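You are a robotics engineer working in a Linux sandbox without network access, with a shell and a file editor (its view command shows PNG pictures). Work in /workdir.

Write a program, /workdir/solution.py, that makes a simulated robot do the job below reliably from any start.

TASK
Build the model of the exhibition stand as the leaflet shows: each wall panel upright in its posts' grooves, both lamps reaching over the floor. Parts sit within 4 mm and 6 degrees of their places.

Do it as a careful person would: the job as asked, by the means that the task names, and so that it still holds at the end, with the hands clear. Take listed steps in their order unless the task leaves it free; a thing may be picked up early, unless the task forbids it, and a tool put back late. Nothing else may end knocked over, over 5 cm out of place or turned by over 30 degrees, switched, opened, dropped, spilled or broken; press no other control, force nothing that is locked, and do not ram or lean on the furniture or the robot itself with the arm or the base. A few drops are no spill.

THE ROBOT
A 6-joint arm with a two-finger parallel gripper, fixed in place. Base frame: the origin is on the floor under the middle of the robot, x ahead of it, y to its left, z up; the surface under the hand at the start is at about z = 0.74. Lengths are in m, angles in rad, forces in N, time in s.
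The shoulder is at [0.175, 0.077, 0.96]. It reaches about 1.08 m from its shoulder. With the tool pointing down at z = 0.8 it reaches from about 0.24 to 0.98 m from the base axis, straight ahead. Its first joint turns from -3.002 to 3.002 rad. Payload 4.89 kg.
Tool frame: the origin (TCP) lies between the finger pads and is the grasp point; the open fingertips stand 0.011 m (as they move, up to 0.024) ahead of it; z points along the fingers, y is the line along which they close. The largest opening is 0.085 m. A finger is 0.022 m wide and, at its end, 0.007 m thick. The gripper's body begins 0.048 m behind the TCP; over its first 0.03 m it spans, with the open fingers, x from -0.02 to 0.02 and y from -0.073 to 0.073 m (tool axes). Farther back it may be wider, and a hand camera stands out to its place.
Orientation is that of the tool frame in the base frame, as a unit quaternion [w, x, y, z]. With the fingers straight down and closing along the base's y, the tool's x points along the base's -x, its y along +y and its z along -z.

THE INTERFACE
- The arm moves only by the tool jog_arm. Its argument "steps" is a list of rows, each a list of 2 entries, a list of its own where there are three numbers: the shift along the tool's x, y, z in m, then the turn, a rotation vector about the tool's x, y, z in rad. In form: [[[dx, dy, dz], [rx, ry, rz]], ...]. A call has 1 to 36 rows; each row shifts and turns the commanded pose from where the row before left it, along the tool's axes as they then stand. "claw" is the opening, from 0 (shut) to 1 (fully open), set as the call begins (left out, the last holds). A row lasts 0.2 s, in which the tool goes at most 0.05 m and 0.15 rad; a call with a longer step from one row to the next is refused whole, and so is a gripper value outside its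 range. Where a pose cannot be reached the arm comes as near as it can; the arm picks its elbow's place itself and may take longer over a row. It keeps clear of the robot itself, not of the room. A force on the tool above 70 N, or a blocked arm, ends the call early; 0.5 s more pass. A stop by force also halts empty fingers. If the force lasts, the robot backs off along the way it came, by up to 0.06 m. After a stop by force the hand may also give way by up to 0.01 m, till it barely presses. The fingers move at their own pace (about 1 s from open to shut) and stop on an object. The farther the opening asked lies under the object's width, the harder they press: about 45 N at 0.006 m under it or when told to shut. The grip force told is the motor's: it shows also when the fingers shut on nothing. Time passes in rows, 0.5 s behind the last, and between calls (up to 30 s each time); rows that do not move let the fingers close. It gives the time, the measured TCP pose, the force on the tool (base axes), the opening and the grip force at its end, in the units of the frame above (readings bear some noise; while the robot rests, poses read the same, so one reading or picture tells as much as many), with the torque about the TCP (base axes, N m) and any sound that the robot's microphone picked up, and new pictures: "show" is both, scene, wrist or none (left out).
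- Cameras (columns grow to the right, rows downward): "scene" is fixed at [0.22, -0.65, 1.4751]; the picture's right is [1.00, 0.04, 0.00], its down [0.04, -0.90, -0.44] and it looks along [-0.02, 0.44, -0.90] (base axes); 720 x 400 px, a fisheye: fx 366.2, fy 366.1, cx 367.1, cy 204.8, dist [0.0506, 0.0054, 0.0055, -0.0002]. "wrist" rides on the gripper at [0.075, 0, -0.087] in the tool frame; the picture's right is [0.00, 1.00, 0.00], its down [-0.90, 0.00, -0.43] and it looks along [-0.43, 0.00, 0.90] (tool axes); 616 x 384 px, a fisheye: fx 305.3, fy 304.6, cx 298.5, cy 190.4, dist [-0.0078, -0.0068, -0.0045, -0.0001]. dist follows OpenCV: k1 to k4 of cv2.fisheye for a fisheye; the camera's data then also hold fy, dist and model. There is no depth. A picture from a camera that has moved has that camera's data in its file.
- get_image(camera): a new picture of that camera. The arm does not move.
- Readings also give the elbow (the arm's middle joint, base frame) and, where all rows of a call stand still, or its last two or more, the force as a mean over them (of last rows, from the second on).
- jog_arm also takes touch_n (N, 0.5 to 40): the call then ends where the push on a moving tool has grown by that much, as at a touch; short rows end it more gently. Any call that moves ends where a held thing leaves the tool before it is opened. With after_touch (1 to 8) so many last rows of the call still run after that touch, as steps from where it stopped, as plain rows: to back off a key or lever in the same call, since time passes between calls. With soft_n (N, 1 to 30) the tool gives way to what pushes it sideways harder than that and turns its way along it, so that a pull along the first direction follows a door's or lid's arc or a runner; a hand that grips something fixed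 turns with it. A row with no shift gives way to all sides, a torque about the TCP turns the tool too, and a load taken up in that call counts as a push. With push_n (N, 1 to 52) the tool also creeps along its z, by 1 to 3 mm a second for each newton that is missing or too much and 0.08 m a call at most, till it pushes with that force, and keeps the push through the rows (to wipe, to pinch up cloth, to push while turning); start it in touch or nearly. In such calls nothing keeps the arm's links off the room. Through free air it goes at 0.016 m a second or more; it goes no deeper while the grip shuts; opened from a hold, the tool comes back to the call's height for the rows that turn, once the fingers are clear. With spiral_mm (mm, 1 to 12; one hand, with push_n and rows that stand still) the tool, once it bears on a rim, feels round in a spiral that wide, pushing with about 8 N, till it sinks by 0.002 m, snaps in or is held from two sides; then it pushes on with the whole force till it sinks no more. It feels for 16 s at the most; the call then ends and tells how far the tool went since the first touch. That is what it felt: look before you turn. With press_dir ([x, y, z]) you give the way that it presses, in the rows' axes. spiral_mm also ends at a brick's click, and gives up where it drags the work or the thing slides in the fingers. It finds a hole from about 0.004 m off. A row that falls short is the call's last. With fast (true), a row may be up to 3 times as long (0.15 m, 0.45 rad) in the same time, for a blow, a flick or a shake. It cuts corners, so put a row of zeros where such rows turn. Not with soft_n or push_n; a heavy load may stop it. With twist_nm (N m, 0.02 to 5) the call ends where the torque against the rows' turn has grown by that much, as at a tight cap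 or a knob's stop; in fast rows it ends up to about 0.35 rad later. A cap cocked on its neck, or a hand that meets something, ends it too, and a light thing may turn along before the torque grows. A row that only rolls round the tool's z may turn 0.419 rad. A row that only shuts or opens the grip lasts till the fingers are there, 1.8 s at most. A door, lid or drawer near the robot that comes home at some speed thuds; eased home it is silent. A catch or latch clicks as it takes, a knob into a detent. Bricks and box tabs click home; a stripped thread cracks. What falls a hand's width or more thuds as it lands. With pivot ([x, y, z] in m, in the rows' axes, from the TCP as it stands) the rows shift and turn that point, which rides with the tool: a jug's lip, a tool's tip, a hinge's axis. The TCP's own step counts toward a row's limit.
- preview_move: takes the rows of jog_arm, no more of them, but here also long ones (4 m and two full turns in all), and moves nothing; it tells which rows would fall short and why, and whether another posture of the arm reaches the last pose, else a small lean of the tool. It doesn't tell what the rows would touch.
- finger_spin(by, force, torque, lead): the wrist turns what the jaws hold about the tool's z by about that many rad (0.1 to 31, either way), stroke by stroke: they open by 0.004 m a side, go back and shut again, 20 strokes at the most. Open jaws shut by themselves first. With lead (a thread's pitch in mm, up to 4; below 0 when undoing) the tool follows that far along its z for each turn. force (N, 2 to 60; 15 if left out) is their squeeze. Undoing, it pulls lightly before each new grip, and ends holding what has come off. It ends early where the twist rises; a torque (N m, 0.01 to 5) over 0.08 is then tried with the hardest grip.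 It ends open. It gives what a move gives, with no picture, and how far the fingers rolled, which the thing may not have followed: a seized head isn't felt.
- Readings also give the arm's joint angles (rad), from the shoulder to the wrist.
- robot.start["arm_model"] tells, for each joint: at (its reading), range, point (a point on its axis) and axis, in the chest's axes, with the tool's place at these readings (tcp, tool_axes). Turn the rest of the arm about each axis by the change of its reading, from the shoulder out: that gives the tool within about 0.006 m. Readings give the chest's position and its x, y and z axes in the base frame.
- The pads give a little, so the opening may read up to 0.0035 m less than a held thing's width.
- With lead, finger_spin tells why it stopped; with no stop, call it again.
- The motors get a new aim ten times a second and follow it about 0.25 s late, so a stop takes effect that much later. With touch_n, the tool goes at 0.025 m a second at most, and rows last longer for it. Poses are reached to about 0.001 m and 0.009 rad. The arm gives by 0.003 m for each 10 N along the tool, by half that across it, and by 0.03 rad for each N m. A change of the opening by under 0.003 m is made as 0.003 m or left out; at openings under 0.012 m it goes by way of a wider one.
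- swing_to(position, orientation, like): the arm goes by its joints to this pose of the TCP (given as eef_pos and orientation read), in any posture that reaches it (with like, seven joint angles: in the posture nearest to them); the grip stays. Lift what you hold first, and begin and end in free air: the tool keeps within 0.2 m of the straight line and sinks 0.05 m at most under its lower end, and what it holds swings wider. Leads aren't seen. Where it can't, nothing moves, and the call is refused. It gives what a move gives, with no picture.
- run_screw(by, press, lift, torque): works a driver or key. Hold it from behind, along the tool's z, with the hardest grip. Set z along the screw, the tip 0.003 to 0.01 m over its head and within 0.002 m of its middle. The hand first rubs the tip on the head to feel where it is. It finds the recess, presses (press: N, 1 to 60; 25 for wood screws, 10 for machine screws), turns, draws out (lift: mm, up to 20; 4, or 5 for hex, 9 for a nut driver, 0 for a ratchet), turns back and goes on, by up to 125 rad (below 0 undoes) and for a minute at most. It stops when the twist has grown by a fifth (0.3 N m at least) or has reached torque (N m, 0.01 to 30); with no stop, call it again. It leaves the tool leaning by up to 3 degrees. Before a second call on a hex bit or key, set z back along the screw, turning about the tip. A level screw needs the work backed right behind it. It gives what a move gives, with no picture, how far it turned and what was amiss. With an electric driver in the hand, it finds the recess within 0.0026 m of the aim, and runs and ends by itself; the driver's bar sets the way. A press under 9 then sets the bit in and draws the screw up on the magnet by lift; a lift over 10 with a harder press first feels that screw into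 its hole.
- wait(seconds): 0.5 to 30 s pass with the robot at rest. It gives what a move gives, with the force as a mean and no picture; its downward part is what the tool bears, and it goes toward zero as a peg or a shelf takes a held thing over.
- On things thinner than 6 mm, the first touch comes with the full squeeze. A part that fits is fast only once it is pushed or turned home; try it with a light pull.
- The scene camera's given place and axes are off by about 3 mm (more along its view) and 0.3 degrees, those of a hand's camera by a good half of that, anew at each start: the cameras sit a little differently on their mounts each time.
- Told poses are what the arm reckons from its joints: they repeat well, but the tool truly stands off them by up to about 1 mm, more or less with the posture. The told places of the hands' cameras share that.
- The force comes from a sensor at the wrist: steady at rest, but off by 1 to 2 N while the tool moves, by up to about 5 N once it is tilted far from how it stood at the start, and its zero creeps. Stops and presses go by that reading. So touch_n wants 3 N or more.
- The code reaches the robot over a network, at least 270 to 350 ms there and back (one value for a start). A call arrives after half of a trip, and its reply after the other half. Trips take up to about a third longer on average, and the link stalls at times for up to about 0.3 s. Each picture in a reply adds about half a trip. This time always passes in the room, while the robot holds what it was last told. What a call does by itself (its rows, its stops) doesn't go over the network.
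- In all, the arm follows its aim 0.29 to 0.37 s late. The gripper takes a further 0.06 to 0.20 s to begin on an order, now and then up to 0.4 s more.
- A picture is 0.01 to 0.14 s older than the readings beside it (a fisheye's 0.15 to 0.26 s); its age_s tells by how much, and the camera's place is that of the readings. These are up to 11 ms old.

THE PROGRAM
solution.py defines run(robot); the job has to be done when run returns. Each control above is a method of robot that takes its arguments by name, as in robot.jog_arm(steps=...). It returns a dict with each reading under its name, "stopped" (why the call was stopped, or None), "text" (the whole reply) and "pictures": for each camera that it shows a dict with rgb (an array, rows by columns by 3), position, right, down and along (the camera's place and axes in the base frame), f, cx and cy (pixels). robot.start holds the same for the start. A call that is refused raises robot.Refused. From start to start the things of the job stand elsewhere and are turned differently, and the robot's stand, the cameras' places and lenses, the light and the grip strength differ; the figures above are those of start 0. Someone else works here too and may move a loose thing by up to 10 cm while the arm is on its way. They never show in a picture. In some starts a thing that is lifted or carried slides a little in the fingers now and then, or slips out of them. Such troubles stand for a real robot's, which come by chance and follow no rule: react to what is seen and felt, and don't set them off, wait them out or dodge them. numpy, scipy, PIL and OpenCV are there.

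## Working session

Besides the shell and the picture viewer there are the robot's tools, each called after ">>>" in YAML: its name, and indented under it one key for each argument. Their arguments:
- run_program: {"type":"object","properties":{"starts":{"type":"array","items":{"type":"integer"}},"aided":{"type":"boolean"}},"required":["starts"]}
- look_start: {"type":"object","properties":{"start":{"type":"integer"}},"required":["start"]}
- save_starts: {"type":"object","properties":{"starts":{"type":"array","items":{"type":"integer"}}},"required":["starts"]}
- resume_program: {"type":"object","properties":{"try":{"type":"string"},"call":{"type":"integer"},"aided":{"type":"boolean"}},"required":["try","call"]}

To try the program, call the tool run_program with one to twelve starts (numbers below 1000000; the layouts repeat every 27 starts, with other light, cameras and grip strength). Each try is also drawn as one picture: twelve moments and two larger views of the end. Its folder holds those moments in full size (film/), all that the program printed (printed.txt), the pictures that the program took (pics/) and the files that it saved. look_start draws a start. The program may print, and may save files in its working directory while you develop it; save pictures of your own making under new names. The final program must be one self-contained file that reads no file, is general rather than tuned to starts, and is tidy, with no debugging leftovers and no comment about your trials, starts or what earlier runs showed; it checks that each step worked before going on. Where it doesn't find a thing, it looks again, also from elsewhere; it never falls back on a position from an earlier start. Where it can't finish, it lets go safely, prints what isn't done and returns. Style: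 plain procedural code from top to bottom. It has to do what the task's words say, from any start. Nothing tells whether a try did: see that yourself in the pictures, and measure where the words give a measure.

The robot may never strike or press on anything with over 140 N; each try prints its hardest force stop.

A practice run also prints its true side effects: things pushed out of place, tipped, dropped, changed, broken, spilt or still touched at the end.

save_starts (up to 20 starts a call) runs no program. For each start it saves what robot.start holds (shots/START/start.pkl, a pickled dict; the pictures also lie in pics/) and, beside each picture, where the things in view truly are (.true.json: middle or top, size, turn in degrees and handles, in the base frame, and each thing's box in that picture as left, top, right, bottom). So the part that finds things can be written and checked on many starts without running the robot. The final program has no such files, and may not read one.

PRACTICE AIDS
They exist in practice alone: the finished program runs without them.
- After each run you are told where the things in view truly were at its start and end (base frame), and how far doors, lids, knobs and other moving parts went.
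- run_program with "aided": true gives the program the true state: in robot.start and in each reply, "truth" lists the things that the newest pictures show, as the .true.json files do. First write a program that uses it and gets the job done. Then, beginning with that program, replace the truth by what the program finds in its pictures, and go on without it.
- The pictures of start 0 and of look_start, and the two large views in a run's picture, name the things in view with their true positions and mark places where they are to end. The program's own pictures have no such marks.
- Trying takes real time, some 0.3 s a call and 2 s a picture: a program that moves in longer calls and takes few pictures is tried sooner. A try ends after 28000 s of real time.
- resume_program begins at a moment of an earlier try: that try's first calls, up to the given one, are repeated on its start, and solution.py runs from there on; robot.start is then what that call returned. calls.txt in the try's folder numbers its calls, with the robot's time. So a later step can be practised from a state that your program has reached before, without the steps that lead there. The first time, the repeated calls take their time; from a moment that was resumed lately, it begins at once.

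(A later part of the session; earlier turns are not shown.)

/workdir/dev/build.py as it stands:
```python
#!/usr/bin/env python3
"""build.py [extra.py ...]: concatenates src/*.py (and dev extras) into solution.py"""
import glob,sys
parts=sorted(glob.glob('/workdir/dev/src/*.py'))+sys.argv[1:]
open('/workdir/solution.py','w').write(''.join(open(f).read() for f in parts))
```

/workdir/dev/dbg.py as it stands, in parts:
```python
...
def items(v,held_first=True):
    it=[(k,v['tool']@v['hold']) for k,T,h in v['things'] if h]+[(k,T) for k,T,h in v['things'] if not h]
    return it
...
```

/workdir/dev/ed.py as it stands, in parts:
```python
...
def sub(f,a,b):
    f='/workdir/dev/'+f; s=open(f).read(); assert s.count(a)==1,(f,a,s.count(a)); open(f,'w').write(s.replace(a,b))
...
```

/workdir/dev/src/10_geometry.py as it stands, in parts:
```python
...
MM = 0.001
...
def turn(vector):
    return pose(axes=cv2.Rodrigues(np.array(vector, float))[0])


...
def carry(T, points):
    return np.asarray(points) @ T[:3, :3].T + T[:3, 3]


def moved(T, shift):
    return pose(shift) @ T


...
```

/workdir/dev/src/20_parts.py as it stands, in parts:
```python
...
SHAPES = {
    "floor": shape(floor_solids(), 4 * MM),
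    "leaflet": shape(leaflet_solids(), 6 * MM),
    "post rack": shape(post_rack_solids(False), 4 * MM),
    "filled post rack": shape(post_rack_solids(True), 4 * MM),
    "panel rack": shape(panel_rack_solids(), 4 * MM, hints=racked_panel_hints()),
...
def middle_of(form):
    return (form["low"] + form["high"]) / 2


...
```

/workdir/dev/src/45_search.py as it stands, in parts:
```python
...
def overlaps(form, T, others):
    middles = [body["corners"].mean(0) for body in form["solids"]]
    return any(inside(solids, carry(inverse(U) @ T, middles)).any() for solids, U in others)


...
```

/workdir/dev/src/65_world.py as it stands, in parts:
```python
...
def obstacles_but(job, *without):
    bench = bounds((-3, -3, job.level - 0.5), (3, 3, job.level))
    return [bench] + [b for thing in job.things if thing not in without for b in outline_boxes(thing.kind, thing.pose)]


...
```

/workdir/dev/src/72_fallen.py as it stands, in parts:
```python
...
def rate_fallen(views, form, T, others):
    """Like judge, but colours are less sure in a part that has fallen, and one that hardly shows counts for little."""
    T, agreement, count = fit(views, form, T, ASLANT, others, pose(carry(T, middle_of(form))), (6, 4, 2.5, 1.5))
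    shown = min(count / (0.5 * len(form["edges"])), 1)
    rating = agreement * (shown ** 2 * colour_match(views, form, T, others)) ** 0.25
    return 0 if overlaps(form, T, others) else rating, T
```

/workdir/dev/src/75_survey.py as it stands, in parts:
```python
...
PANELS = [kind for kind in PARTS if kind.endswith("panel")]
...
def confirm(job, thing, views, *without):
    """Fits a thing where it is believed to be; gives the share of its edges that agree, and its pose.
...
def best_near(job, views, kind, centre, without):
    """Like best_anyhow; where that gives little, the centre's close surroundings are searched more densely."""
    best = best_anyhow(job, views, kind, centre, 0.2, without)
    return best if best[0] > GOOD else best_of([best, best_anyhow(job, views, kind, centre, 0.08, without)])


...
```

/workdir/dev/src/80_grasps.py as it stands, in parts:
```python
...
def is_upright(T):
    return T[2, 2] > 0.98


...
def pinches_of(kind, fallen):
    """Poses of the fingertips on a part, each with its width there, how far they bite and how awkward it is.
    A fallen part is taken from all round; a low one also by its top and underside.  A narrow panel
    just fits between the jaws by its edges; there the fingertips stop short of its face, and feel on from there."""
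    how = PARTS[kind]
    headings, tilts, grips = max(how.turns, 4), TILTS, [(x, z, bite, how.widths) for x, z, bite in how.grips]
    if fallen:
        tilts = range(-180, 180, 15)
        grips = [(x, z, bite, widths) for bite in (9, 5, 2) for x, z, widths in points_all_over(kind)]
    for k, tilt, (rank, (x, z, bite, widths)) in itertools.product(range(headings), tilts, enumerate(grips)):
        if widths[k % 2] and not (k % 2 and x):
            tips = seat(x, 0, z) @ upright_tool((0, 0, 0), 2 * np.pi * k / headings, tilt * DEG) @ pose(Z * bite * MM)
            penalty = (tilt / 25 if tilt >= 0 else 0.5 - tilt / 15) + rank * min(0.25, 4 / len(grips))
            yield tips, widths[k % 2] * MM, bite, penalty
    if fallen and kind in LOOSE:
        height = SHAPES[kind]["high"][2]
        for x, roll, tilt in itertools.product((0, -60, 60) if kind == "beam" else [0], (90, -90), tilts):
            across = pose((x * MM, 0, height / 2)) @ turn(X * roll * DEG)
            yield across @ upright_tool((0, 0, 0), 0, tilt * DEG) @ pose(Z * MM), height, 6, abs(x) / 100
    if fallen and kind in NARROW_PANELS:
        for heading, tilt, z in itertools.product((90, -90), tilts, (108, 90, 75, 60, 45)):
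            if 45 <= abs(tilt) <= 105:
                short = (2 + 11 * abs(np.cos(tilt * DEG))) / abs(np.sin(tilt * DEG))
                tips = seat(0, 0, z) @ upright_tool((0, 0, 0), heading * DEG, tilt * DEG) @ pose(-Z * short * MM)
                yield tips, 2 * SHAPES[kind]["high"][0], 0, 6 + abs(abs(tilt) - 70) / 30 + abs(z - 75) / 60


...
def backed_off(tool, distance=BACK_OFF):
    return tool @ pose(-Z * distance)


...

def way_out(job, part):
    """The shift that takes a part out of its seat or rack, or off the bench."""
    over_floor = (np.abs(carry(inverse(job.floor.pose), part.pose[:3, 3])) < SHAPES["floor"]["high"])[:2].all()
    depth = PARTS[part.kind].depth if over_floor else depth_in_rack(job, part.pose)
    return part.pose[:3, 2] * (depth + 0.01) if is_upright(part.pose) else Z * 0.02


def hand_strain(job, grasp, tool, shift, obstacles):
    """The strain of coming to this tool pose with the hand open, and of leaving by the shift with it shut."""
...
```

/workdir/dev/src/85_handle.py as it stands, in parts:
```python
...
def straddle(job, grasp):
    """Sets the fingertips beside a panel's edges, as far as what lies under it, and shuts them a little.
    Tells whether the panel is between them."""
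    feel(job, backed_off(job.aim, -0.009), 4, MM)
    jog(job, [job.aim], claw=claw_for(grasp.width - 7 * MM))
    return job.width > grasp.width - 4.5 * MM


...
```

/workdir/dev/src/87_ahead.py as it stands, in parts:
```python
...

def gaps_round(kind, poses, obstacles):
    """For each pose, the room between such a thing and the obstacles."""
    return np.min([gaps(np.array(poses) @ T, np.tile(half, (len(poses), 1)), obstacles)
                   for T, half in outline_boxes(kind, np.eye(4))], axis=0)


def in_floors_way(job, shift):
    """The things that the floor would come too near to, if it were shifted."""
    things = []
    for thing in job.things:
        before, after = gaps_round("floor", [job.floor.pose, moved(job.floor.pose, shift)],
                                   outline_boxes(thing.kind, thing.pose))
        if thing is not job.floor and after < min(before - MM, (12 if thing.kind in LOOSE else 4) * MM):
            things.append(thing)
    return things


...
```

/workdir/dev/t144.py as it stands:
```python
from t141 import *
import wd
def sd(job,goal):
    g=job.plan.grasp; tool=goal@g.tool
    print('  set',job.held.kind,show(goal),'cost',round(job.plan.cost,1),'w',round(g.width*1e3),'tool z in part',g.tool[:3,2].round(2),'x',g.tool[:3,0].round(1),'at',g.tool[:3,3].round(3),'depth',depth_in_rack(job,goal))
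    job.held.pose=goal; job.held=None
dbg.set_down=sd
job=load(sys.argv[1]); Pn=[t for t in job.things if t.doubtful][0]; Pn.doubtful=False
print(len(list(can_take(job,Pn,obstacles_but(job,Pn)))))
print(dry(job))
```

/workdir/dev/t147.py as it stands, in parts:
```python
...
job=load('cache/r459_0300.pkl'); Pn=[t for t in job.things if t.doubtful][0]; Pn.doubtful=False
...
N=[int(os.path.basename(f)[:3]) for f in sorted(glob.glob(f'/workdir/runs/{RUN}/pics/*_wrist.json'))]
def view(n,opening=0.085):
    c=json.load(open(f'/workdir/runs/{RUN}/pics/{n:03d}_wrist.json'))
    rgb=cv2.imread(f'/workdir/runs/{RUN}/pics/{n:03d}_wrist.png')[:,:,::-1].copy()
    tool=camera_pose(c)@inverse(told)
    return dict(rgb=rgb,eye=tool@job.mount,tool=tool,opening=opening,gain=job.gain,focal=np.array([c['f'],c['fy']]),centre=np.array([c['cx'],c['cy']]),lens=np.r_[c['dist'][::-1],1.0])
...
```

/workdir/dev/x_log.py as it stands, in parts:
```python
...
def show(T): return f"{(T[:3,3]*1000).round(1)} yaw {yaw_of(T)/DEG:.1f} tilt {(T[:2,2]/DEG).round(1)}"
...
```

```bash
cd /workdir/dev; cat > e_.py <<'EOF'
from ed import *
sub('src/72_fallen.py', '''counts for little."""''', '''counts for little.
    A thin one may seem to lie a little within what bears it."""''')
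sub('src/72_fallen.py', '''overlaps(form, T, others) else rating''', '''overlaps(form, moved(T, Z * 3 * MM), others) else rating''')
sub('src/80_grasps.py', '''short = (2 + 11''', '''short = (3.5 + 11''')
sub('src/85_handle.py', '''backed_off(job.aim, -0.009)''', '''backed_off(job.aim, -0.011)''')
sub('src/80_grasps.py', '''    """The shift that takes a part out of its seat or rack, or off the bench."""
''', '''    """The shift that takes a part out of its seat or rack, or off the bench.
    A fallen panel is also drawn away from what it lies against."""
    if part.kind in PANELS and not is_upright(part.pose):
        shifts = [Z * 0.02] + [Z * 0.02 + turn(Z * k * np.pi / 4)[:3, 0] * 0.018 for k in range(8)]
        free = gaps_round(part.kind, [moved(part.pose, shift) for shift in shifts], obstacles_but(job, part))
        return shifts[np.minimum(free, 0.012).argmax()]
''')
s=open('src/87_ahead.py').read(); a=s.index('def gaps_round'); b=s.index('def in_floors_way'); f=s[a:b]
open('src/87_ahead.py','w').write(s[:a]+s[b:])
sub('src/80_grasps.py','def way_out(',f+'def way_out(')
EOF
python3 e_.py && python3 build.py && python3 lint.py; export OMP_NUM_THREADS=1
cat > t148.py <<'EOF'
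exec(open('t147.py').read().split('for n in N[-22:]')[0])
Pn.pose=Pn.home; mid=middle_of(SHAPES[Pn.kind])
for ns in ((314,316,319),(819,821,823)):
    V=[view(n) for n in ns]
    for k in range(2):
        a,_=confirm(job,Pn,V,Pn); r,T=best_near(job,V,Pn.kind,carry(Pn.pose,mid),[Pn]); print(round(a,2),round(r,2),show(T),carry(T,mid))
EOF
timeout 120 python3 t148.py > o0.txt 2>&1 & for c in 459b 450 451; do echo $c; timeout 60 python3 t144.py cache/r${c}_0300.pkl; done; wait; cat o0.txt
```

```text
2212 lines
unused ['run'] dups []
459b
68
  set teal panel [ 634.5  -183.89  744.81] yaw -134.90 tilt [ 0.1 -0.1] cost 12.7 w 83 tool z in part [-0.   -0.71 -0.71] x [-0.  -0.7  0.7] at [0.    0.02  0.128] depth 0.016901120947780846
lam4.5/-37 bea3.6/0 left 0 3s
450
40
  set teal panel [325.02 849.77 743.5 ] yaw -44.96 tilt [0.2 0.1] cost 11.6 w 83 tool z in part [ 0.    0.87 -0.5 ] x [-0.  -0.5 -0.9] at [-0.    -0.019  0.086] depth 0.018173833495441327
lam3.6/0 left 0 4s
451
12
  set white panel [572.87 233.56 741.  ] yaw 38.42 tilt [ 35.61 -44.89] cost 14.1 w 83 tool z in part [ 0. -1.  0.] x [ 0. -0. -1.] at [-0.     0.015  0.06 ] depth 0
  set white panel [206.58 656.14 744.58] yaw 135.07 tilt [ 0.06 -0.01] cost 12.4 w 83 tool z in part [ 0.   -0.87 -0.5 ] x [-0.   0.5 -0.9] at [-0.     0.019  0.086] depth 0.016965779499515943
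lam3.5/-20 left 0 12s
0.27 0.55 [ 677.72 -226.09  761.56] yaw 45.04 tilt [-40.01  40.05] [ 0.6358 -0.1842  0.7708]
0.27 0.55 [ 677.7  -226.1   761.55] yaw 45.01 tilt [-39.99  40.06] [ 0.6358 -0.1842  0.7708]
0.24 0.58 [ 677.57 -226.    762.08] yaw 45.43 tilt [-40.8  40.2] [ 0.6348 -0.1839  0.7635]
0.24 0.6 [ 677.   -225.48  763.53] yaw 45.35 tilt [-40.75  40.27] [ 0.6343 -0.1833  0.7627]
```

```bash
cd /workdir/dev; python3 build.py; cp ../solution.py final_056.py; cp -r src src_bak_056; diff final_055.py final_056.py | grep -c '^[<>]'; grep -c -E "pickle|DEV|open\(" ../solution.py; python3 -m py_compile ../solution.py && echo ok; rm -rf ../__pycache__
```

```text
28
0
ok
```

>>> run_program:
  starts: [459,470,471,472,473,474,475,476,477,478,479]

```text
start 459: the program ran to its end; ended at 1467 s after 572 calls; force stops 0; side effects: none; picture: runs/057_start459/film.png
truly, at the start (base frame, m): model floor middle [0.42, -0.409, 0.754], turned -149.0 degrees; grooved post middle [0.237, -0.562, 0.821], turned -135.0 degrees; grooved post middle [0.202, -0.597, 0.821], turned -135.0 degrees; grooved post middle [0.272, -0.597, 0.821], turned -135.0 degrees; grooved post middle [0.237, -0.633, 0.821], turned -135.0 degrees; grooved post middle [0.308, -0.633, 0.821], turned -135.0 degrees; grooved post middle [0.272, -0.668, 0.821], turned -135.0 degrees; white wall panel middle [0.553, -0.1, 0.804], turned -135.0 degrees; orange wall panel middle [0.595, -0.143, 0.804], turned -135.0 degrees; teal wall panel middle [0.638, -0.185, 0.804], turned -135.0 degrees; purple wall panel middle [0.678, -0.225, 0.804], turned -135.0 degrees; model counter middle [0.052, -0.652, 0.766], turned 25.0 degrees; model plinth middle [0.391, -0.717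, 0.765], turned 29.0 degrees; model tower middle [0.181, -0.492, 0.778], turned 121.0 degrees; model table middle [0.216, -0.75, 0.769], turned 48.0 degrees; fascia beam middle [0.231, -0.306, 0.751], turned -131.0 degrees
truly, at the end (base frame, m): model floor middle [0.42, -0.409, 0.754], turned -149.0 degrees; grooved post middle [0.35, -0.559, 0.823], turned 121.0 degrees; grooved post middle [0.49, -0.259, 0.823], turned 31.0 degrees; grooved post middle [0.428, -0.511, 0.823], turned -149.0 degrees; grooved post middle [0.254, -0.402, 0.823], turned 121.0 degrees; grooved post middle [0.586, -0.416, 0.823], turned -59.0 degrees; grooved post middle [0.507, -0.464, 0.823], turned 31.0 degrees; white wall panel middle [0.468, -0.488, 0.828], turned 31.0 degrees; orange wall panel middle [0.389, -0.535, 0.828], turned 32.0 degrees; teal wall panel middle [0.546, -0.441, 0.828], turned -149.0 degrees; purple wall panel middle [0.538, -0.338, 0.828], turned 121.0 degrees; model counter middle [0.337, -0.407, 0.788], turned 31.0 degrees; model plinth middle [0.515, -0.392, 0.787], turned 121.0 degrees; model tower middle [0.365, -0.483, 0.8], turned 31.0 degrees; model table middle [0.44, -0.355, 0.791], turned -14.0 degrees; fascia beam middle [0.372, -0.331, 0.9], turned 31.0 degrees
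Trouble: the lamp is not to be seen.
Trouble: the post slipped out of the fingers.
Trouble: the fingers did not get the lamp.
The stand is built.

start 470: the program ran to its end; ended at 946 s after 418 calls; force stops 0; side effects: none; picture: runs/057_start470/film.png
truly, at the start (base frame, m): model floor middle [0.525, 0.555, 0.754], turned -49.0 degrees; grooved post middle [0.704, 0.378, 0.821], turned -45.0 degrees; grooved post middle [0.739, 0.343, 0.821], turned -45.0 degrees; grooved post middle [0.739, 0.414, 0.821], turned -45.0 degrees; grooved post middle [0.774, 0.378, 0.821], turned -45.0 degrees; grooved post middle [0.774, 0.449, 0.821], turned -45.0 degrees; grooved post middle [0.81, 0.414, 0.821], turned -45.0 degrees; white wall panel middle [0.242, 0.694, 0.804], turned -45.0 degrees; orange wall panel middle [0.284, 0.737, 0.804], turned -45.0 degrees; teal wall panel middle [0.327, 0.779, 0.804], turned -45.0 degrees; purple wall panel middle [0.366, 0.819, 0.804], turned -45.0 degrees; model counter middle [0.87, 0.497, 0.766], turned -40.0 degrees; model plinth middle [0.764, 0.119, 0.765], turned 95.0 degrees; model tower middle [0.757, 0.213, 0.778], turned 110.0 degrees; model table middle [0.865, 0.145, 0.769], turned 168.0 degrees; fascia beam middle [0.542, 0.312, 0.751], turned 135.0 degrees
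truly, at the end (base frame, m): model floor middle [0.525, 0.555, 0.754], turned -49.0 degrees; grooved post middle [0.685, 0.511, 0.823], turned 41.0 degrees; grooved post middle [0.546, 0.391, 0.823], turned 41.0 degrees; grooved post middle [0.625, 0.58, 0.823], turned -49.0 degrees; grooved post middle [0.366, 0.6, 0.823], turned -49.0 degrees; grooved post middle [0.505, 0.72, 0.823], turned -49.0 degrees; grooved post middle [0.565, 0.65, 0.823], turned -49.0 degrees; white wall panel middle [0.595, 0.615, 0.828], turned 131.0 degrees; orange wall panel middle [0.655, 0.545, 0.828], turned 131.0 degrees; teal wall panel middle [0.535, 0.685, 0.828], turned -50.0 degrees; purple wall panel middle [0.435, 0.66, 0.828], turned -139.0 degrees; model counter middle [0.537, 0.472, 0.788], turned 131.0 degrees; model plinth middle [0.493, 0.646, 0.787], turned -139.0 degrees; model tower middle [0.607, 0.514, 0.8], turned -139.0 degrees; model table middle [0.47, 0.566, 0.791], turned -146.0 degrees; fascia beam middle [0.456, 0.495, 0.9], turned -49.0 degrees
The stand is built.

start 471: the program ran to its end; ended at 1008 s after 434 calls; force stops 0; side effects: none; picture: runs/057_start471/film.png
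truly, at the start (base frame, m): model floor middle [0.561, 0.52, 0.754], turned 141.0 degrees; grooved post middle [0.704, 0.378, 0.821], turned -45.0 degrees; grooved post middle [0.739, 0.343, 0.821], turned -45.0 degrees; grooved post middle [0.739, 0.414, 0.821], turned -45.0 degrees; grooved post middle [0.774, 0.378, 0.821], turned -45.0 degrees; grooved post middle [0.774, 0.449, 0.821], turned -45.0 degrees; grooved post middle [0.81, 0.414, 0.821], turned -45.0 degrees; white wall panel middle [0.242, 0.694, 0.804], turned -45.0 degrees; orange wall panel middle [0.284, 0.737, 0.804], turned -45.0 degrees; teal wall panel middle [0.327, 0.779, 0.804], turned -45.0 degrees; purple wall panel middle [0.366, 0.819, 0.804], turned -45.0 degrees; model counter middle [0.623, 0.211, 0.766], turned 24.0 degrees; model plinth middle [0.716, 0.2, 0.765], turned -117.0 degrees; model tower middle [0.862, 0.214, 0.778], turned -33.0 degrees; model table middle [0.873, 0.345, 0.769], turned 45.0 degrees; fascia beam middle [0.408, 0.413, 0.751], turned -51.0 degrees
truly, at the end (base frame, m): model floor middle [0.561, 0.52, 0.754], turned 141.0 degrees; grooved post middle [0.539, 0.419, 0.823], turned 51.0 degrees; grooved post middle [0.467, 0.477, 0.823], turned 51.0 degrees; grooved post middle [0.611, 0.362, 0.823], turned -39.0 degrees; grooved post middle [0.396, 0.534, 0.823], turned -39.0 degrees; grooved post middle [0.726, 0.506, 0.823], turned -39.0 degrees; grooved post middle [0.511, 0.678, 0.823], turned -39.0 degrees; white wall panel middle [0.503, 0.449, 0.828], turned 141.0 degrees; orange wall panel middle [0.431, 0.506, 0.828], turned 141.0 degrees; teal wall panel middle [0.575, 0.392, 0.828], turned 141.0 degrees; purple wall panel middle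 [0.668, 0.433, 0.828], turned -129.0 degrees; model counter middle [0.534, 0.599, 0.788], turned -39.0 degrees; model plinth middle [0.609, 0.436, 0.787], turned 141.0 degrees; model tower middle [0.472, 0.546, 0.8], turned -39.0 degrees; model table middle [0.617, 0.519, 0.791], turned 59.0 degrees; fascia beam middle [0.619, 0.592, 0.9], turned 141.0 degrees
The stand is built.

start 472: the program ran to its end; ended at 990 s after 423 calls; force stops 0; side effects: none; picture: runs/057_start472/film.png
truly, at the start (base frame, m): model floor middle [0.524, 0.663, 0.754], turned 122.0 degrees; grooved post middle [0.668, 0.484, 0.821], turned -45.0 degrees; grooved post middle [0.704, 0.449, 0.821], turned -45.0 degrees; grooved post middle [0.704, 0.52, 0.821], turned -45.0 degrees; grooved post middle [0.739, 0.484, 0.821], turned -45.0 degrees; grooved post middle [0.739, 0.555, 0.821], turned -45.0 degrees; grooved post middle [0.774, 0.52, 0.821], turned -45.0 degrees; white wall panel middle [0.206, 0.8, 0.804], turned -45.0 degrees; orange wall panel middle [0.249, 0.843, 0.804], turned -45.0 degrees; teal wall panel middle [0.291, 0.885, 0.804], turned -45.0 degrees; purple wall panel middle [0.331, 0.925, 0.804], turned -45.0 degrees; model counter middle [0.779, 0.207, 0.766], turned 50.0 degrees; model plinth middle [0.569, 0.321, 0.765], turned -143.0 degrees; model tower middle [0.579, 0.392, 0.778], turned -97.0 degrees; model table middle [0.732, 0.302, 0.769], turned 3.0 degrees; fascia beam middle [0.346, 0.539, 0.751], turned 124.0 degrees
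truly, at the end (base frame, m): model floor middle [0.524, 0.663, 0.754], turned 122.0 degrees; grooved post middle [0.529, 0.829, 0.823], turned -58.0 degrees; grooved post middle [0.675, 0.595, 0.823], turned -58.0 degrees; grooved post middle [0.373, 0.731, 0.823], turned -58.0 degrees; grooved post middle [0.422, 0.653, 0.823], turned -58.0 degrees; grooved post middle [0.471, 0.575, 0.823], turned 32.0 degrees; grooved post middle [0.519, 0.497, 0.823], turned -58.0 degrees; white wall panel middle [0.446, 0.615, 0.828], turned -58.0 degrees; orange wall panel middle [0.397, 0.693, 0.828], turned -58.0 degrees; teal wall panel middle [0.494, 0.536, 0.828], turned -58.0 degrees; purple wall panel middle [0.597, 0.546, 0.828], turned -148.0 degrees; model counter middle [0.525, 0.746, 0.788], turned 122.0 degrees; model plinth middle [0.542, 0.568, 0.787], turned -58.0 degrees; model tower middle [0.449, 0.716, 0.8], turned -58.0 degrees; model table middle [0.577, 0.643, 0.791], turned 40.0 degrees; fascia beam middle [0.602, 0.712, 0.9], turned -58.0 degrees
Trouble: the counter was not where it had been.
The stand is built.

start 473: the program ran to its end; ended at 966 s after 424 calls; force stops 0; side effects: none; picture: runs/057_start473/film.png
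truly, at the start (base frame, m): model floor middle [0.532, 0.538, 0.754], turned -53.0 degrees; grooved post middle [0.704, 0.378, 0.821], turned -45.0 degrees; grooved post middle [0.739, 0.343, 0.821], turned -45.0 degrees; grooved post middle [0.739, 0.414, 0.821], turned -45.0 degrees; grooved post middle [0.774, 0.378, 0.821], turned -45.0 degrees; grooved post middle [0.774, 0.449, 0.821], turned -45.0 degrees; grooved post middle [0.81, 0.414, 0.821], turned -45.0 degrees; white wall panel middle [0.242, 0.694, 0.804], turned -45.0 degrees; orange wall panel middle [0.284, 0.737, 0.804], turned -45.0 degrees; teal wall panel middle [0.327, 0.779, 0.804], turned -45.0 degrees; purple wall panel middle [0.366, 0.819, 0.804], turned -45.0 degrees; model counter middle [0.712, 0.236, 0.766], turned -149.0 degrees; model plinth middle [0.61, 0.266, 0.765], turned 156.0 degrees; model tower middle [0.826, 0.497, 0.778], turned 103.0 degrees; model table middle [0.611, 0.2, 0.769], turned -45.0 degrees; fascia beam middle [0.375, 0.444, 0.751], turned -47.0 degrees
truly, at the end (base frame, m): model floor middle [0.532, 0.538, 0.754], turned -53.0 degrees; grooved post middle [0.688, 0.483, 0.823], turned 37.0 degrees; grooved post middle [0.54, 0.373, 0.823], turned 37.0 degrees; grooved post middle [0.633, 0.557, 0.823], turned -53.0 degrees; grooved post middle [0.376, 0.594, 0.823], turned -53.0 degrees; grooved post middle [0.523, 0.704, 0.823], turned -53.0 degrees; grooved post middle [0.578, 0.63, 0.823], turned -53.0 degrees; white wall panel middle [0.606, 0.593, 0.828], turned -53.0 degrees; orange wall panel middle [0.66, 0.521, 0.828], turned 127.0 degrees; teal wall panel middle [0.551, 0.667, 0.828], turned -53.0 degrees; purple wall panel middle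 [0.449, 0.649, 0.828], turned -144.0 degrees; model counter middle [0.538, 0.455, 0.788], turned 127.0 degrees; model plinth middle [0.506, 0.631, 0.787], turned 127.0 degrees; model tower middle [0.61, 0.491, 0.8], turned 127.0 degrees; model table middle [0.476, 0.554, 0.791], turned -10.0 degrees; fascia beam middle [0.458, 0.484, 0.9], turned -53.0 degrees
The stand is built.

start 474: the program ran to its end; ended at 967 s after 434 calls; force stops 0; side effects: none; picture: runs/057_start474/film.png
truly, at the start (base frame, m): model floor middle [0.449, 0.577, 0.754], turned -47.0 degrees; grooved post middle [0.597, 0.414, 0.821], turned -45.0 degrees; grooved post middle [0.633, 0.379, 0.821], turned -45.0 degrees; grooved post middle [0.633, 0.449, 0.821], turned -45.0 degrees; grooved post middle [0.668, 0.414, 0.821], turned -45.0 degrees; grooved post middle [0.668, 0.485, 0.821], turned -45.0 degrees; grooved post middle [0.703, 0.449, 0.821], turned -45.0 degrees; white wall panel middle [0.135, 0.73, 0.804], turned -45.0 degrees; orange wall panel middle [0.178, 0.772, 0.804], turned -45.0 degrees; teal wall panel middle [0.22, 0.815, 0.804], turned -45.0 degrees; purple wall panel middle [0.26, 0.854, 0.804], turned -45.0 degrees; model counter middle [0.525, 0.331, 0.766], turned 91.0 degrees; model plinth middle [0.73, 0.347, 0.765], turned -64.0 degrees; model tower middle [0.78, 0.493, 0.778], turned 136.0 degrees; model table middle [0.864, 0.548, 0.769], turned -41.0 degrees; fascia beam middle [0.282, 0.502, 0.751], turned -40.0 degrees
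truly, at the end (base frame, m): model floor middle [0.449, 0.577, 0.754], turned -47.0 degrees; grooved post middle [0.61, 0.538, 0.823], turned 43.0 degrees; grooved post middle [0.475, 0.414, 0.823], turned 43.0 degrees; grooved post middle [0.548, 0.606, 0.823], turned -47.0 degrees; grooved post middle [0.288, 0.616, 0.823], turned -47.0 degrees; grooved post middle [0.423, 0.741, 0.823], turned -48.0 degrees; grooved post middle [0.485, 0.674, 0.823], turned -47.0 degrees; white wall panel middle [0.517, 0.64, 0.828], turned -47.0 degrees; orange wall panel middle [0.579, 0.573, 0.828], turned 133.0 degrees; teal wall panel middle [0.454, 0.707, 0.828], turned -47.0 degrees; purple wall panel middle [0.356, 0.679, 0.828], turned -137.0 degrees; model counter middle [0.463, 0.495, 0.788], turned -47.0 degrees; model plinth middle [0.414, 0.667, 0.787], turned -48.0 degrees; model tower middle [0.532, 0.539, 0.8], turned -137.0 degrees; model table middle [0.392, 0.586, 0.791], turned -27.0 degrees; fascia beam middle [0.381, 0.515, 0.9], turned 133.0 degrees
Trouble: the counter was not where it had been.
The stand is built.

start 475: the program ran to its end; ended at 968 s after 427 calls; force stops 0; side effects: none; picture: runs/057_start475/film.png
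truly, at the start (base frame, m): model floor middle [0.692, -0.348, 0.754], turned 45.0 degrees; grooved post middle [0.52, -0.491, 0.821], turned -135.0 degrees; grooved post middle [0.484, -0.527, 0.821], turned -135.0 degrees; grooved post middle [0.555, -0.527, 0.821], turned -135.0 degrees; grooved post middle [0.52, -0.562, 0.821], turned -135.0 degrees; grooved post middle [0.591, -0.562, 0.821], turned -135.0 degrees; grooved post middle [0.555, -0.597, 0.821], turned -135.0 degrees; white wall panel middle [0.836, -0.029, 0.804], turned -135.0 degrees; orange wall panel middle [0.878, -0.072, 0.804], turned -135.0 degrees; teal wall panel middle [0.921, -0.114, 0.804], turned -135.0 degrees; purple wall panel middle [0.96, -0.154, 0.804], turned -135.0 degrees; model counter middle [0.622, -0.592, 0.766], turned -116.0 degrees; model plinth middle [0.373, -0.456, 0.765], turned 167.0 degrees; model tower middle [0.443, -0.71, 0.778], turned -45.0 degrees; model table middle [0.476, -0.421, 0.769], turned 38.0 degrees; fascia beam middle [0.635, -0.134, 0.751], turned 38.0 degrees
truly, at the end (base frame, m): model floor middle [0.692, -0.348, 0.754], turned 45.0 degrees; grooved post middle [0.659, -0.25, 0.823], turned 135.0 degrees; grooved post middle [0.594, -0.316, 0.823], turned 45.0 degrees; grooved post middle [0.724, -0.185, 0.823], turned -135.0 degrees; grooved post middle [0.529, -0.381, 0.823], turned 135.0 degrees; grooved post middle [0.854, -0.315, 0.823], turned 135.0 degrees; grooved post middle [0.659, -0.511, 0.823], turned 45.0 degrees; white wall panel middle [0.627, -0.282, 0.828], turned -135.0 degrees; orange wall panel middle [0.691, -0.218, 0.828], turned -135.0 degrees; teal wall panel middle [0.562, -0.348, 0.828], turned 45.0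 degrees; purple wall panel middle [0.594, -0.445, 0.828], turned 135.0 degrees; model counter middle [0.773, -0.33, 0.788], turned 45.0 degrees; model plinth middle [0.603, -0.387, 0.787], turned 135.0 degrees; model tower middle [0.726, -0.263, 0.8], turned -45.0 degrees; model table middle [0.685, -0.405, 0.791], turned -12.0 degrees; fascia beam middle [0.757, -0.413, 0.9], turned 45.0 degrees
The stand is built.

start 476: the program ran to its end; ended at 1181 s after 479 calls; force stops 0; side effects: none; picture: runs/057_start476/film.png
truly, at the start (base frame, m): model floor middle [0.47, 0.698, 0.754], turned -39.0 degrees; grooved post middle [0.633, 0.52, 0.821], turned -45.0 degrees; grooved post middle [0.668, 0.484, 0.821], turned -45.0 degrees; grooved post middle [0.668, 0.555, 0.821], turned -45.0 degrees; grooved post middle [0.704, 0.52, 0.821], turned -45.0 degrees; grooved post middle [0.704, 0.59, 0.821], turned -45.0 degrees; grooved post middle [0.739, 0.555, 0.821], turned -45.0 degrees; white wall panel middle [0.171, 0.836, 0.804], turned -45.0 degrees; orange wall panel middle [0.213, 0.878, 0.804], turned -45.0 degrees; teal wall panel middle [0.256, 0.921, 0.804], turned -45.0 degrees; purple wall panel middle [0.296, 0.96, 0.804], turned -45.0 degrees; model counter middle [0.808, 0.522, 0.766], turned -91.0 degrees; model plinth middle [0.479, 0.43, 0.765], turned -119.0 degrees; model tower middle [0.577, 0.407, 0.778], turned 104.0 degrees; model table middle [0.705, 0.282, 0.769], turned 48.0 degrees; fascia beam middle [0.312, 0.596, 0.751], turned 144.0 degrees
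truly, at the end (base frame, m): model floor middle [0.449, 0.664, 0.754], turned -39.0 degrees; grooved post middle [0.614, 0.65, 0.823], turned 51.0 degrees; grooved post middle [0.499, 0.506, 0.823], turned 51.0 degrees; grooved post middle [0.542, 0.707, 0.823], turned -38.0 degrees; grooved post middle [0.284, 0.678, 0.823], turned -39.0 degrees; grooved post middle [0.398, 0.822, 0.823], turned -39.0 degrees; grooved post middle [0.471, 0.765, 0.823], turned -39.0 degrees; white wall panel middle [0.506, 0.736, 0.828], turned 142.0 degrees; orange wall panel middle [0.579, 0.679, 0.828], turned 141.0 degrees; teal wall panel middle [0.434, 0.794, 0.828], turned -39.0 degrees; purple wall panel middle [0.34, 0.75, 0.828], turned -129.0 degrees; model counter middle [0.476, 0.585, 0.788], turned -39.0 degrees; model plinth middle [0.401, 0.747, 0.787], turned 141.0 degrees; model tower middle [0.537, 0.638, 0.8], turned 51.0 degrees; model table middle [0.392, 0.665, 0.791], turned 92.0 degrees; fascia beam middle [0.392, 0.592, 0.9], turned -39.0 degrees
Trouble: the counter was not where it had been.
The stand is built.

start 477: the program ran to its end; ended at 964 s after 412 calls; force stops 0; side effects: none; picture: runs/057_start477/film.png
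truly, at the start (base frame, m): model floor middle [0.509, 0.613, 0.754], turned -44.0 degrees; grooved post middle [0.703, 0.449, 0.821], turned -45.0 degrees; grooved post middle [0.739, 0.414, 0.821], turned -45.0 degrees; grooved post middle [0.739, 0.485, 0.821], turned -45.0 degrees; grooved post middle [0.774, 0.449, 0.821], turned -45.0 degrees; grooved post middle [0.774, 0.52, 0.821], turned -45.0 degrees; grooved post middle [0.809, 0.485, 0.821], turned -45.0 degrees; white wall panel middle [0.241, 0.765, 0.804], turned -45.0 degrees; orange wall panel middle [0.284, 0.808, 0.804], turned -45.0 degrees; teal wall panel middle [0.326, 0.85, 0.804], turned -45.0 degrees; purple wall panel middle [0.366, 0.89, 0.804], turned -45.0 degrees; model counter middle [0.841, 0.365, 0.766], turned -97.0 degrees; model plinth middle [0.525, 0.354, 0.765], turned -165.0 degrees; model tower middle [0.782, 0.61, 0.778], turned 64.0 degrees; model table middle [0.661, 0.282, 0.769], turned 18.0 degrees; fascia beam middle [0.339, 0.562, 0.751], turned -45.0 degrees
truly, at the end (base frame, m): model floor middle [0.509, 0.613, 0.754], turned -44.0 degrees; grooved post middle [0.672, 0.585, 0.823], turned 46.0 degrees; grooved post middle [0.605, 0.648, 0.823], turned 47.0 degrees; grooved post middle [0.472, 0.775, 0.823], turned -43.0 degrees; grooved post middle [0.539, 0.711, 0.823], turned -43.0 degrees; grooved post middle [0.345, 0.641, 0.823], turned 46.0 degrees; grooved post middle [0.545, 0.451, 0.823], turned -44.0 degrees; white wall panel middle [0.572, 0.68, 0.828], turned 136.0 degrees; orange wall panel middle [0.638, 0.617, 0.828], turned 136.0 degrees; teal wall panel middle [0.505, 0.744, 0.828], turned -44.0 degrees; purple wall panel middle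 [0.409, 0.708, 0.828], turned -134.0 degrees; model counter middle [0.528, 0.532, 0.788], turned 137.0 degrees; model plinth middle [0.467, 0.7, 0.787], turned -44.0 degrees; model tower middle [0.594, 0.58, 0.8], turned 137.0 degrees; model table middle [0.452, 0.618, 0.791], turned 71.0 degrees; fascia beam middle [0.445, 0.547, 0.9], turned 136.0 degrees
Trouble: the table was not where it had been.
The stand is built.

start 478: the program ran to its end; ended at 901 s after 406 calls; force stops 0; side effects: none; picture: runs/057_start478/film.png
truly, at the start (base frame, m): model floor middle [0.552, 0.539, 0.754], turned -45.0 degrees; grooved post middle [0.668, 0.343, 0.821], turned -45.0 degrees; grooved post middle [0.704, 0.308, 0.821], turned -45.0 degrees; grooved post middle [0.704, 0.378, 0.821], turned -45.0 degrees; grooved post middle [0.739, 0.343, 0.821], turned -45.0 degrees; grooved post middle [0.739, 0.414, 0.821], turned -45.0 degrees; grooved post middle [0.774, 0.378, 0.821], turned -45.0 degrees; white wall panel middle [0.206, 0.659, 0.804], turned -45.0 degrees; orange wall panel middle [0.249, 0.701, 0.804], turned -45.0 degrees; teal wall panel middle [0.291, 0.744, 0.804], turned -45.0 degrees; purple wall panel middle [0.331, 0.784, 0.804], turned -45.0 degrees; model counter middle [0.841, 0.293, 0.766], turned -75.0 degrees; model plinth middle [0.874, 0.347, 0.765], turned -31.0 degrees; model tower middle [0.906, 0.259, 0.778], turned 131.0 degrees; model table middle [0.634, 0.235, 0.769], turned -21.0 degrees; fascia beam middle [0.305, 0.45, 0.751], turned -52.0 degrees
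truly, at the end (base frame, m): model floor middle [0.552, 0.539, 0.754], turned -45.0 degrees; grooved post middle [0.65, 0.571, 0.823], turned 45.0 degrees; grooved post middle [0.585, 0.376, 0.823], turned 45.0 degrees; grooved post middle [0.585, 0.636, 0.823], turned -45.0 degrees; grooved post middle [0.39, 0.571, 0.823], turned -45.0 degrees; grooved post middle [0.519, 0.701, 0.823], turned -45.0 degrees; grooved post middle [0.715, 0.507, 0.823], turned -45.0 degrees; white wall panel middle [0.618, 0.603, 0.828], turned 135.0 degrees; orange wall panel middle [0.682, 0.539, 0.828], turned 135.0 degrees; teal wall panel middle [0.552, 0.669, 0.828], turned 135.0 degrees; purple wall panel middle [0.454, 0.636, 0.828], turned 45.0 degrees; model counter middle [0.57, 0.458, 0.788], turned 135.0 degrees; model plinth middle [0.513, 0.627, 0.787], turned -45.0 degrees; model tower middle [0.637, 0.503, 0.8], turned -135.0 degrees; model table middle [0.496, 0.545, 0.791], turned 23.0 degrees; fascia beam middle [0.488, 0.473, 0.9], turned -45.0 degrees
The stand is built.

start 479: the program ran to its end; ended at 1050 s after 440 calls; force stops 0; side effects: none; picture: runs/057_start479/film.png
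truly, at the start (base frame, m): model floor middle [0.456, 0.607, 0.754], turned 130.0 degrees; grooved post middle [0.598, 0.414, 0.821], turned -45.0 degrees; grooved post middle [0.633, 0.378, 0.821], turned -45.0 degrees; grooved post middle [0.633, 0.449, 0.821], turned -45.0 degrees; grooved post middle [0.668, 0.414, 0.821], turned -45.0 degrees; grooved post middle [0.668, 0.484, 0.821], turned -45.0 degrees; grooved post middle [0.704, 0.449, 0.821], turned -45.0 degrees; white wall panel middle [0.136, 0.73, 0.804], turned -45.0 degrees; orange wall panel middle [0.178, 0.772, 0.804], turned -45.0 degrees; teal wall panel middle [0.221, 0.815, 0.804], turned -45.0 degrees; purple wall panel middle [0.26, 0.854, 0.804], turned -45.0 degrees; model counter middle [0.498, 0.335, 0.766], turned 167.0 degrees; model plinth middle [0.385, 0.414, 0.765], turned 21.0 degrees; model tower middle [0.694, 0.348, 0.778], turned -179.0 degrees; model table middle [0.608, 0.252, 0.769], turned 38.0 degrees; fascia beam middle [0.278, 0.446, 0.751], turned -47.0 degrees
truly, at the end (base frame, m): model floor middle [0.456, 0.607, 0.754], turned 130.0 degrees; grooved post middle [0.357, 0.582, 0.823], turned 40.0 degrees; grooved post middle [0.475, 0.442, 0.823], turned 40.0 degrees; grooved post middle [0.297, 0.653, 0.823], turned -50.0 degrees; grooved post middle [0.416, 0.512, 0.823], turned -50.0 degrees; grooved post middle [0.438, 0.771, 0.823], turned -50.0 degrees; grooved post middle [0.616, 0.561, 0.823], turned -50.0 degrees; white wall panel middle [0.386, 0.547, 0.828], turned -50.0 degrees; orange wall panel middle [0.326, 0.618, 0.828], turned -50.0 degrees; teal wall panel middle [0.445, 0.478, 0.828], turned 130.0 degrees; purple wall panel middle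 [0.545, 0.501, 0.828], turned -140.0 degrees; model counter middle [0.446, 0.689, 0.788], turned -50.0 degrees; model plinth middle [0.488, 0.515, 0.787], turned -50.0 degrees; model tower middle [0.375, 0.649, 0.8], turned 130.0 degrees; model table middle [0.512, 0.595, 0.791], turned 86.0 degrees; fascia beam middle [0.526, 0.666, 0.9], turned 130.0 degrees
Trouble: the teal panel slipped out of the fingers.
The stand is built.
```

```bash
cd /workdir/dev; cmp ../solution.py final_056.py && cmp ../solution.py ../runs/057_start479/solution.py && echo "solution.py is the file that ran"; python3 - <<'EOF'
import cv2,glob,numpy as np
for name,S in (('m1',[459,470,471,472,473,474]),('m2',[475,476,477,478,479])):
    rows=[]
    for s in S:
        P=sorted(glob.glob(f'/workdir/runs/057_start{s}/pics/*_wrist.png'))[-3:]
        r=[]
        for f in P:
            im=cv2.imread(f); im=(255*(im/255)**0.75).astype(np.uint8)[0:330,40:576].copy(); cv2.putText(im,str(s),(5,25),0,0.8,(0,0,255),2); r.append(im)
        rows.append(np.hstack(r))
    cv2.imwrite(f'/workdir/dev/{name}.png',np.vstack(rows))
D={459:"420 -409 -149;350 -559 121;490 -259 31;428 -511 -149;254 -402 121;586 -416 -59;507 -464 31;468 -488 31;389 -535 32;546 -441 -149;538 -338 121;337 -407 31;515 -392 121;365 -483 31;440 -355 -14;372 -331 31",
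470:"525 555 -49;685 511 41;546 391 41;625 580 -49;366 600 -49;505 720 -49;565 650 -49;595 615 131;655 545 131;535 685 -50;435 660 -139;537 472 131;493 646 -139;607 514 -139;470 566 -146;456 495 -49",
471:"561 520 141;539 419 51;467 477 51;611 362 -39;396 534 -39;726 506 -39;511 678 -39;503 449 141;431 506 141;575 392 141;668 433 -129;534 599 -39;609 436 141;472 546 -39;617 519 59;619 592 141",
472:"524 663 122;529 829 -58;675 595 -58;373 731 -58;422 653 -58;471 575 32;519 497 -58;446 615 -58;397 693 -58;494 536 -58;597 546 -148;525 746 122;542 568 -58;449 716 -58;577 643 40;602 712 -58",
473:"532 538 -53;688 483 37;540 373 37;633 557 -53;376 594 -53;523 704 -53;578 630 -53;606 593 -53;660 521 127;551 667 -53;449 649 -144;538 455 127;506 631 127;610 491 127;476 554 -10;458 484 -53",
474:"449 577 -47;610 538 43;475 414 43;548 606 -47;288 616 -47;423 741 -48;485 674 -47;517 640 -47;579 573 133;454 707 -47;356 679 -137;463 495 -47;414 667 -48;532 539 -137;392 586 -27;381 515 133",
475:"692 -348 45;659 -250 135;594 -316 45;724 -185 -135;529 -381 135;854 -315 135;659 -511 45;627 -282 -135;691 -218 -135;562 -348 45;594 -445 135;773 -330 45;603 -387 135;726 -263 -45;685 -405 -12;757 -413 45",
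476:"449 664 -39;614 650 51;499 506 51;542 707 -38;284 678 -39;398 822 -39;471 765 -39;506 736 142;579 679 141;434 794 -39;340 750 -129;476 585 -39;401 747 141;537 638 51;392 665 92;392 592 -39",
477:"509 613 -44;672 585 46;605 648 47;472 775 -43;539 711 -43;345 641 46;545 451 -44;572 680 136;638 617 136;505 744 -44;409 708 -134;528 532 137;467 700 -44;594 580 137;452 618 71;445 547 136",
478:"552 539 -45;650 571 45;585 376 45;585 636 -45;390 571 -45;519 701 -45;715 507 -45;618 603 135;682 539 135;552 669 135;454 636 45;570 458 135;513 627 -45;637 503 -135;496 545 23;488 473 -45",
479:"456 607 130;357 582 40;475 442 40;297 653 -50;416 512 -50;438 771 -50;616 561 -50;386 547 -50;326 618 -50;445 478 130;545 501 -140;446 689 -50;488 515 -50;375 649 130;512 595 86;526 666 130"}
H=[(-138,92),(-46,92),(46,92),(138,92),(-138,-92),(138,-92)]
G=[H]*6+[[p] for p in [(0,92),(92,92),(-92,92),(-138,0),(70,-45),(-90,35),(85,35),(-45,-35),(0,-92)]]
for s,t in D.items():
    A=np.array([r.split() for r in t.split(';')],float); a=np.radians(A[0,2]); R=np.array([[np.cos(a),-np.sin(a)],[np.sin(a),np.cos(a)]])
    L=(A[1:,:2]-A[0,:2])@R
    d=[np.linalg.norm(np.array(g)-l,axis=1).min() for g,l in zip(G,L)]
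    y=np.delete(abs((A[1:,2]-A[0,2]+45)%90-45),13)
    print(s,'worst %.1f mm %.0f deg'%(max(d),y.max()))
EOF
```

```text
solution.py is the file that ran
459 worst 1.1 mm 1 deg
470 worst 1.5 mm 1 deg
471 worst 1.5 mm 0 deg
472 worst 0.8 mm 0 deg
473 worst 1.7 mm 1 deg
474 worst 1.5 mm 1 deg
475 worst 1.4 mm 0 deg
476 worst 1.9 mm 1 deg
477 worst 2.0 mm 1 deg
478 worst 1.4 mm 0 deg
479 worst 1.5 mm 0 deg
```

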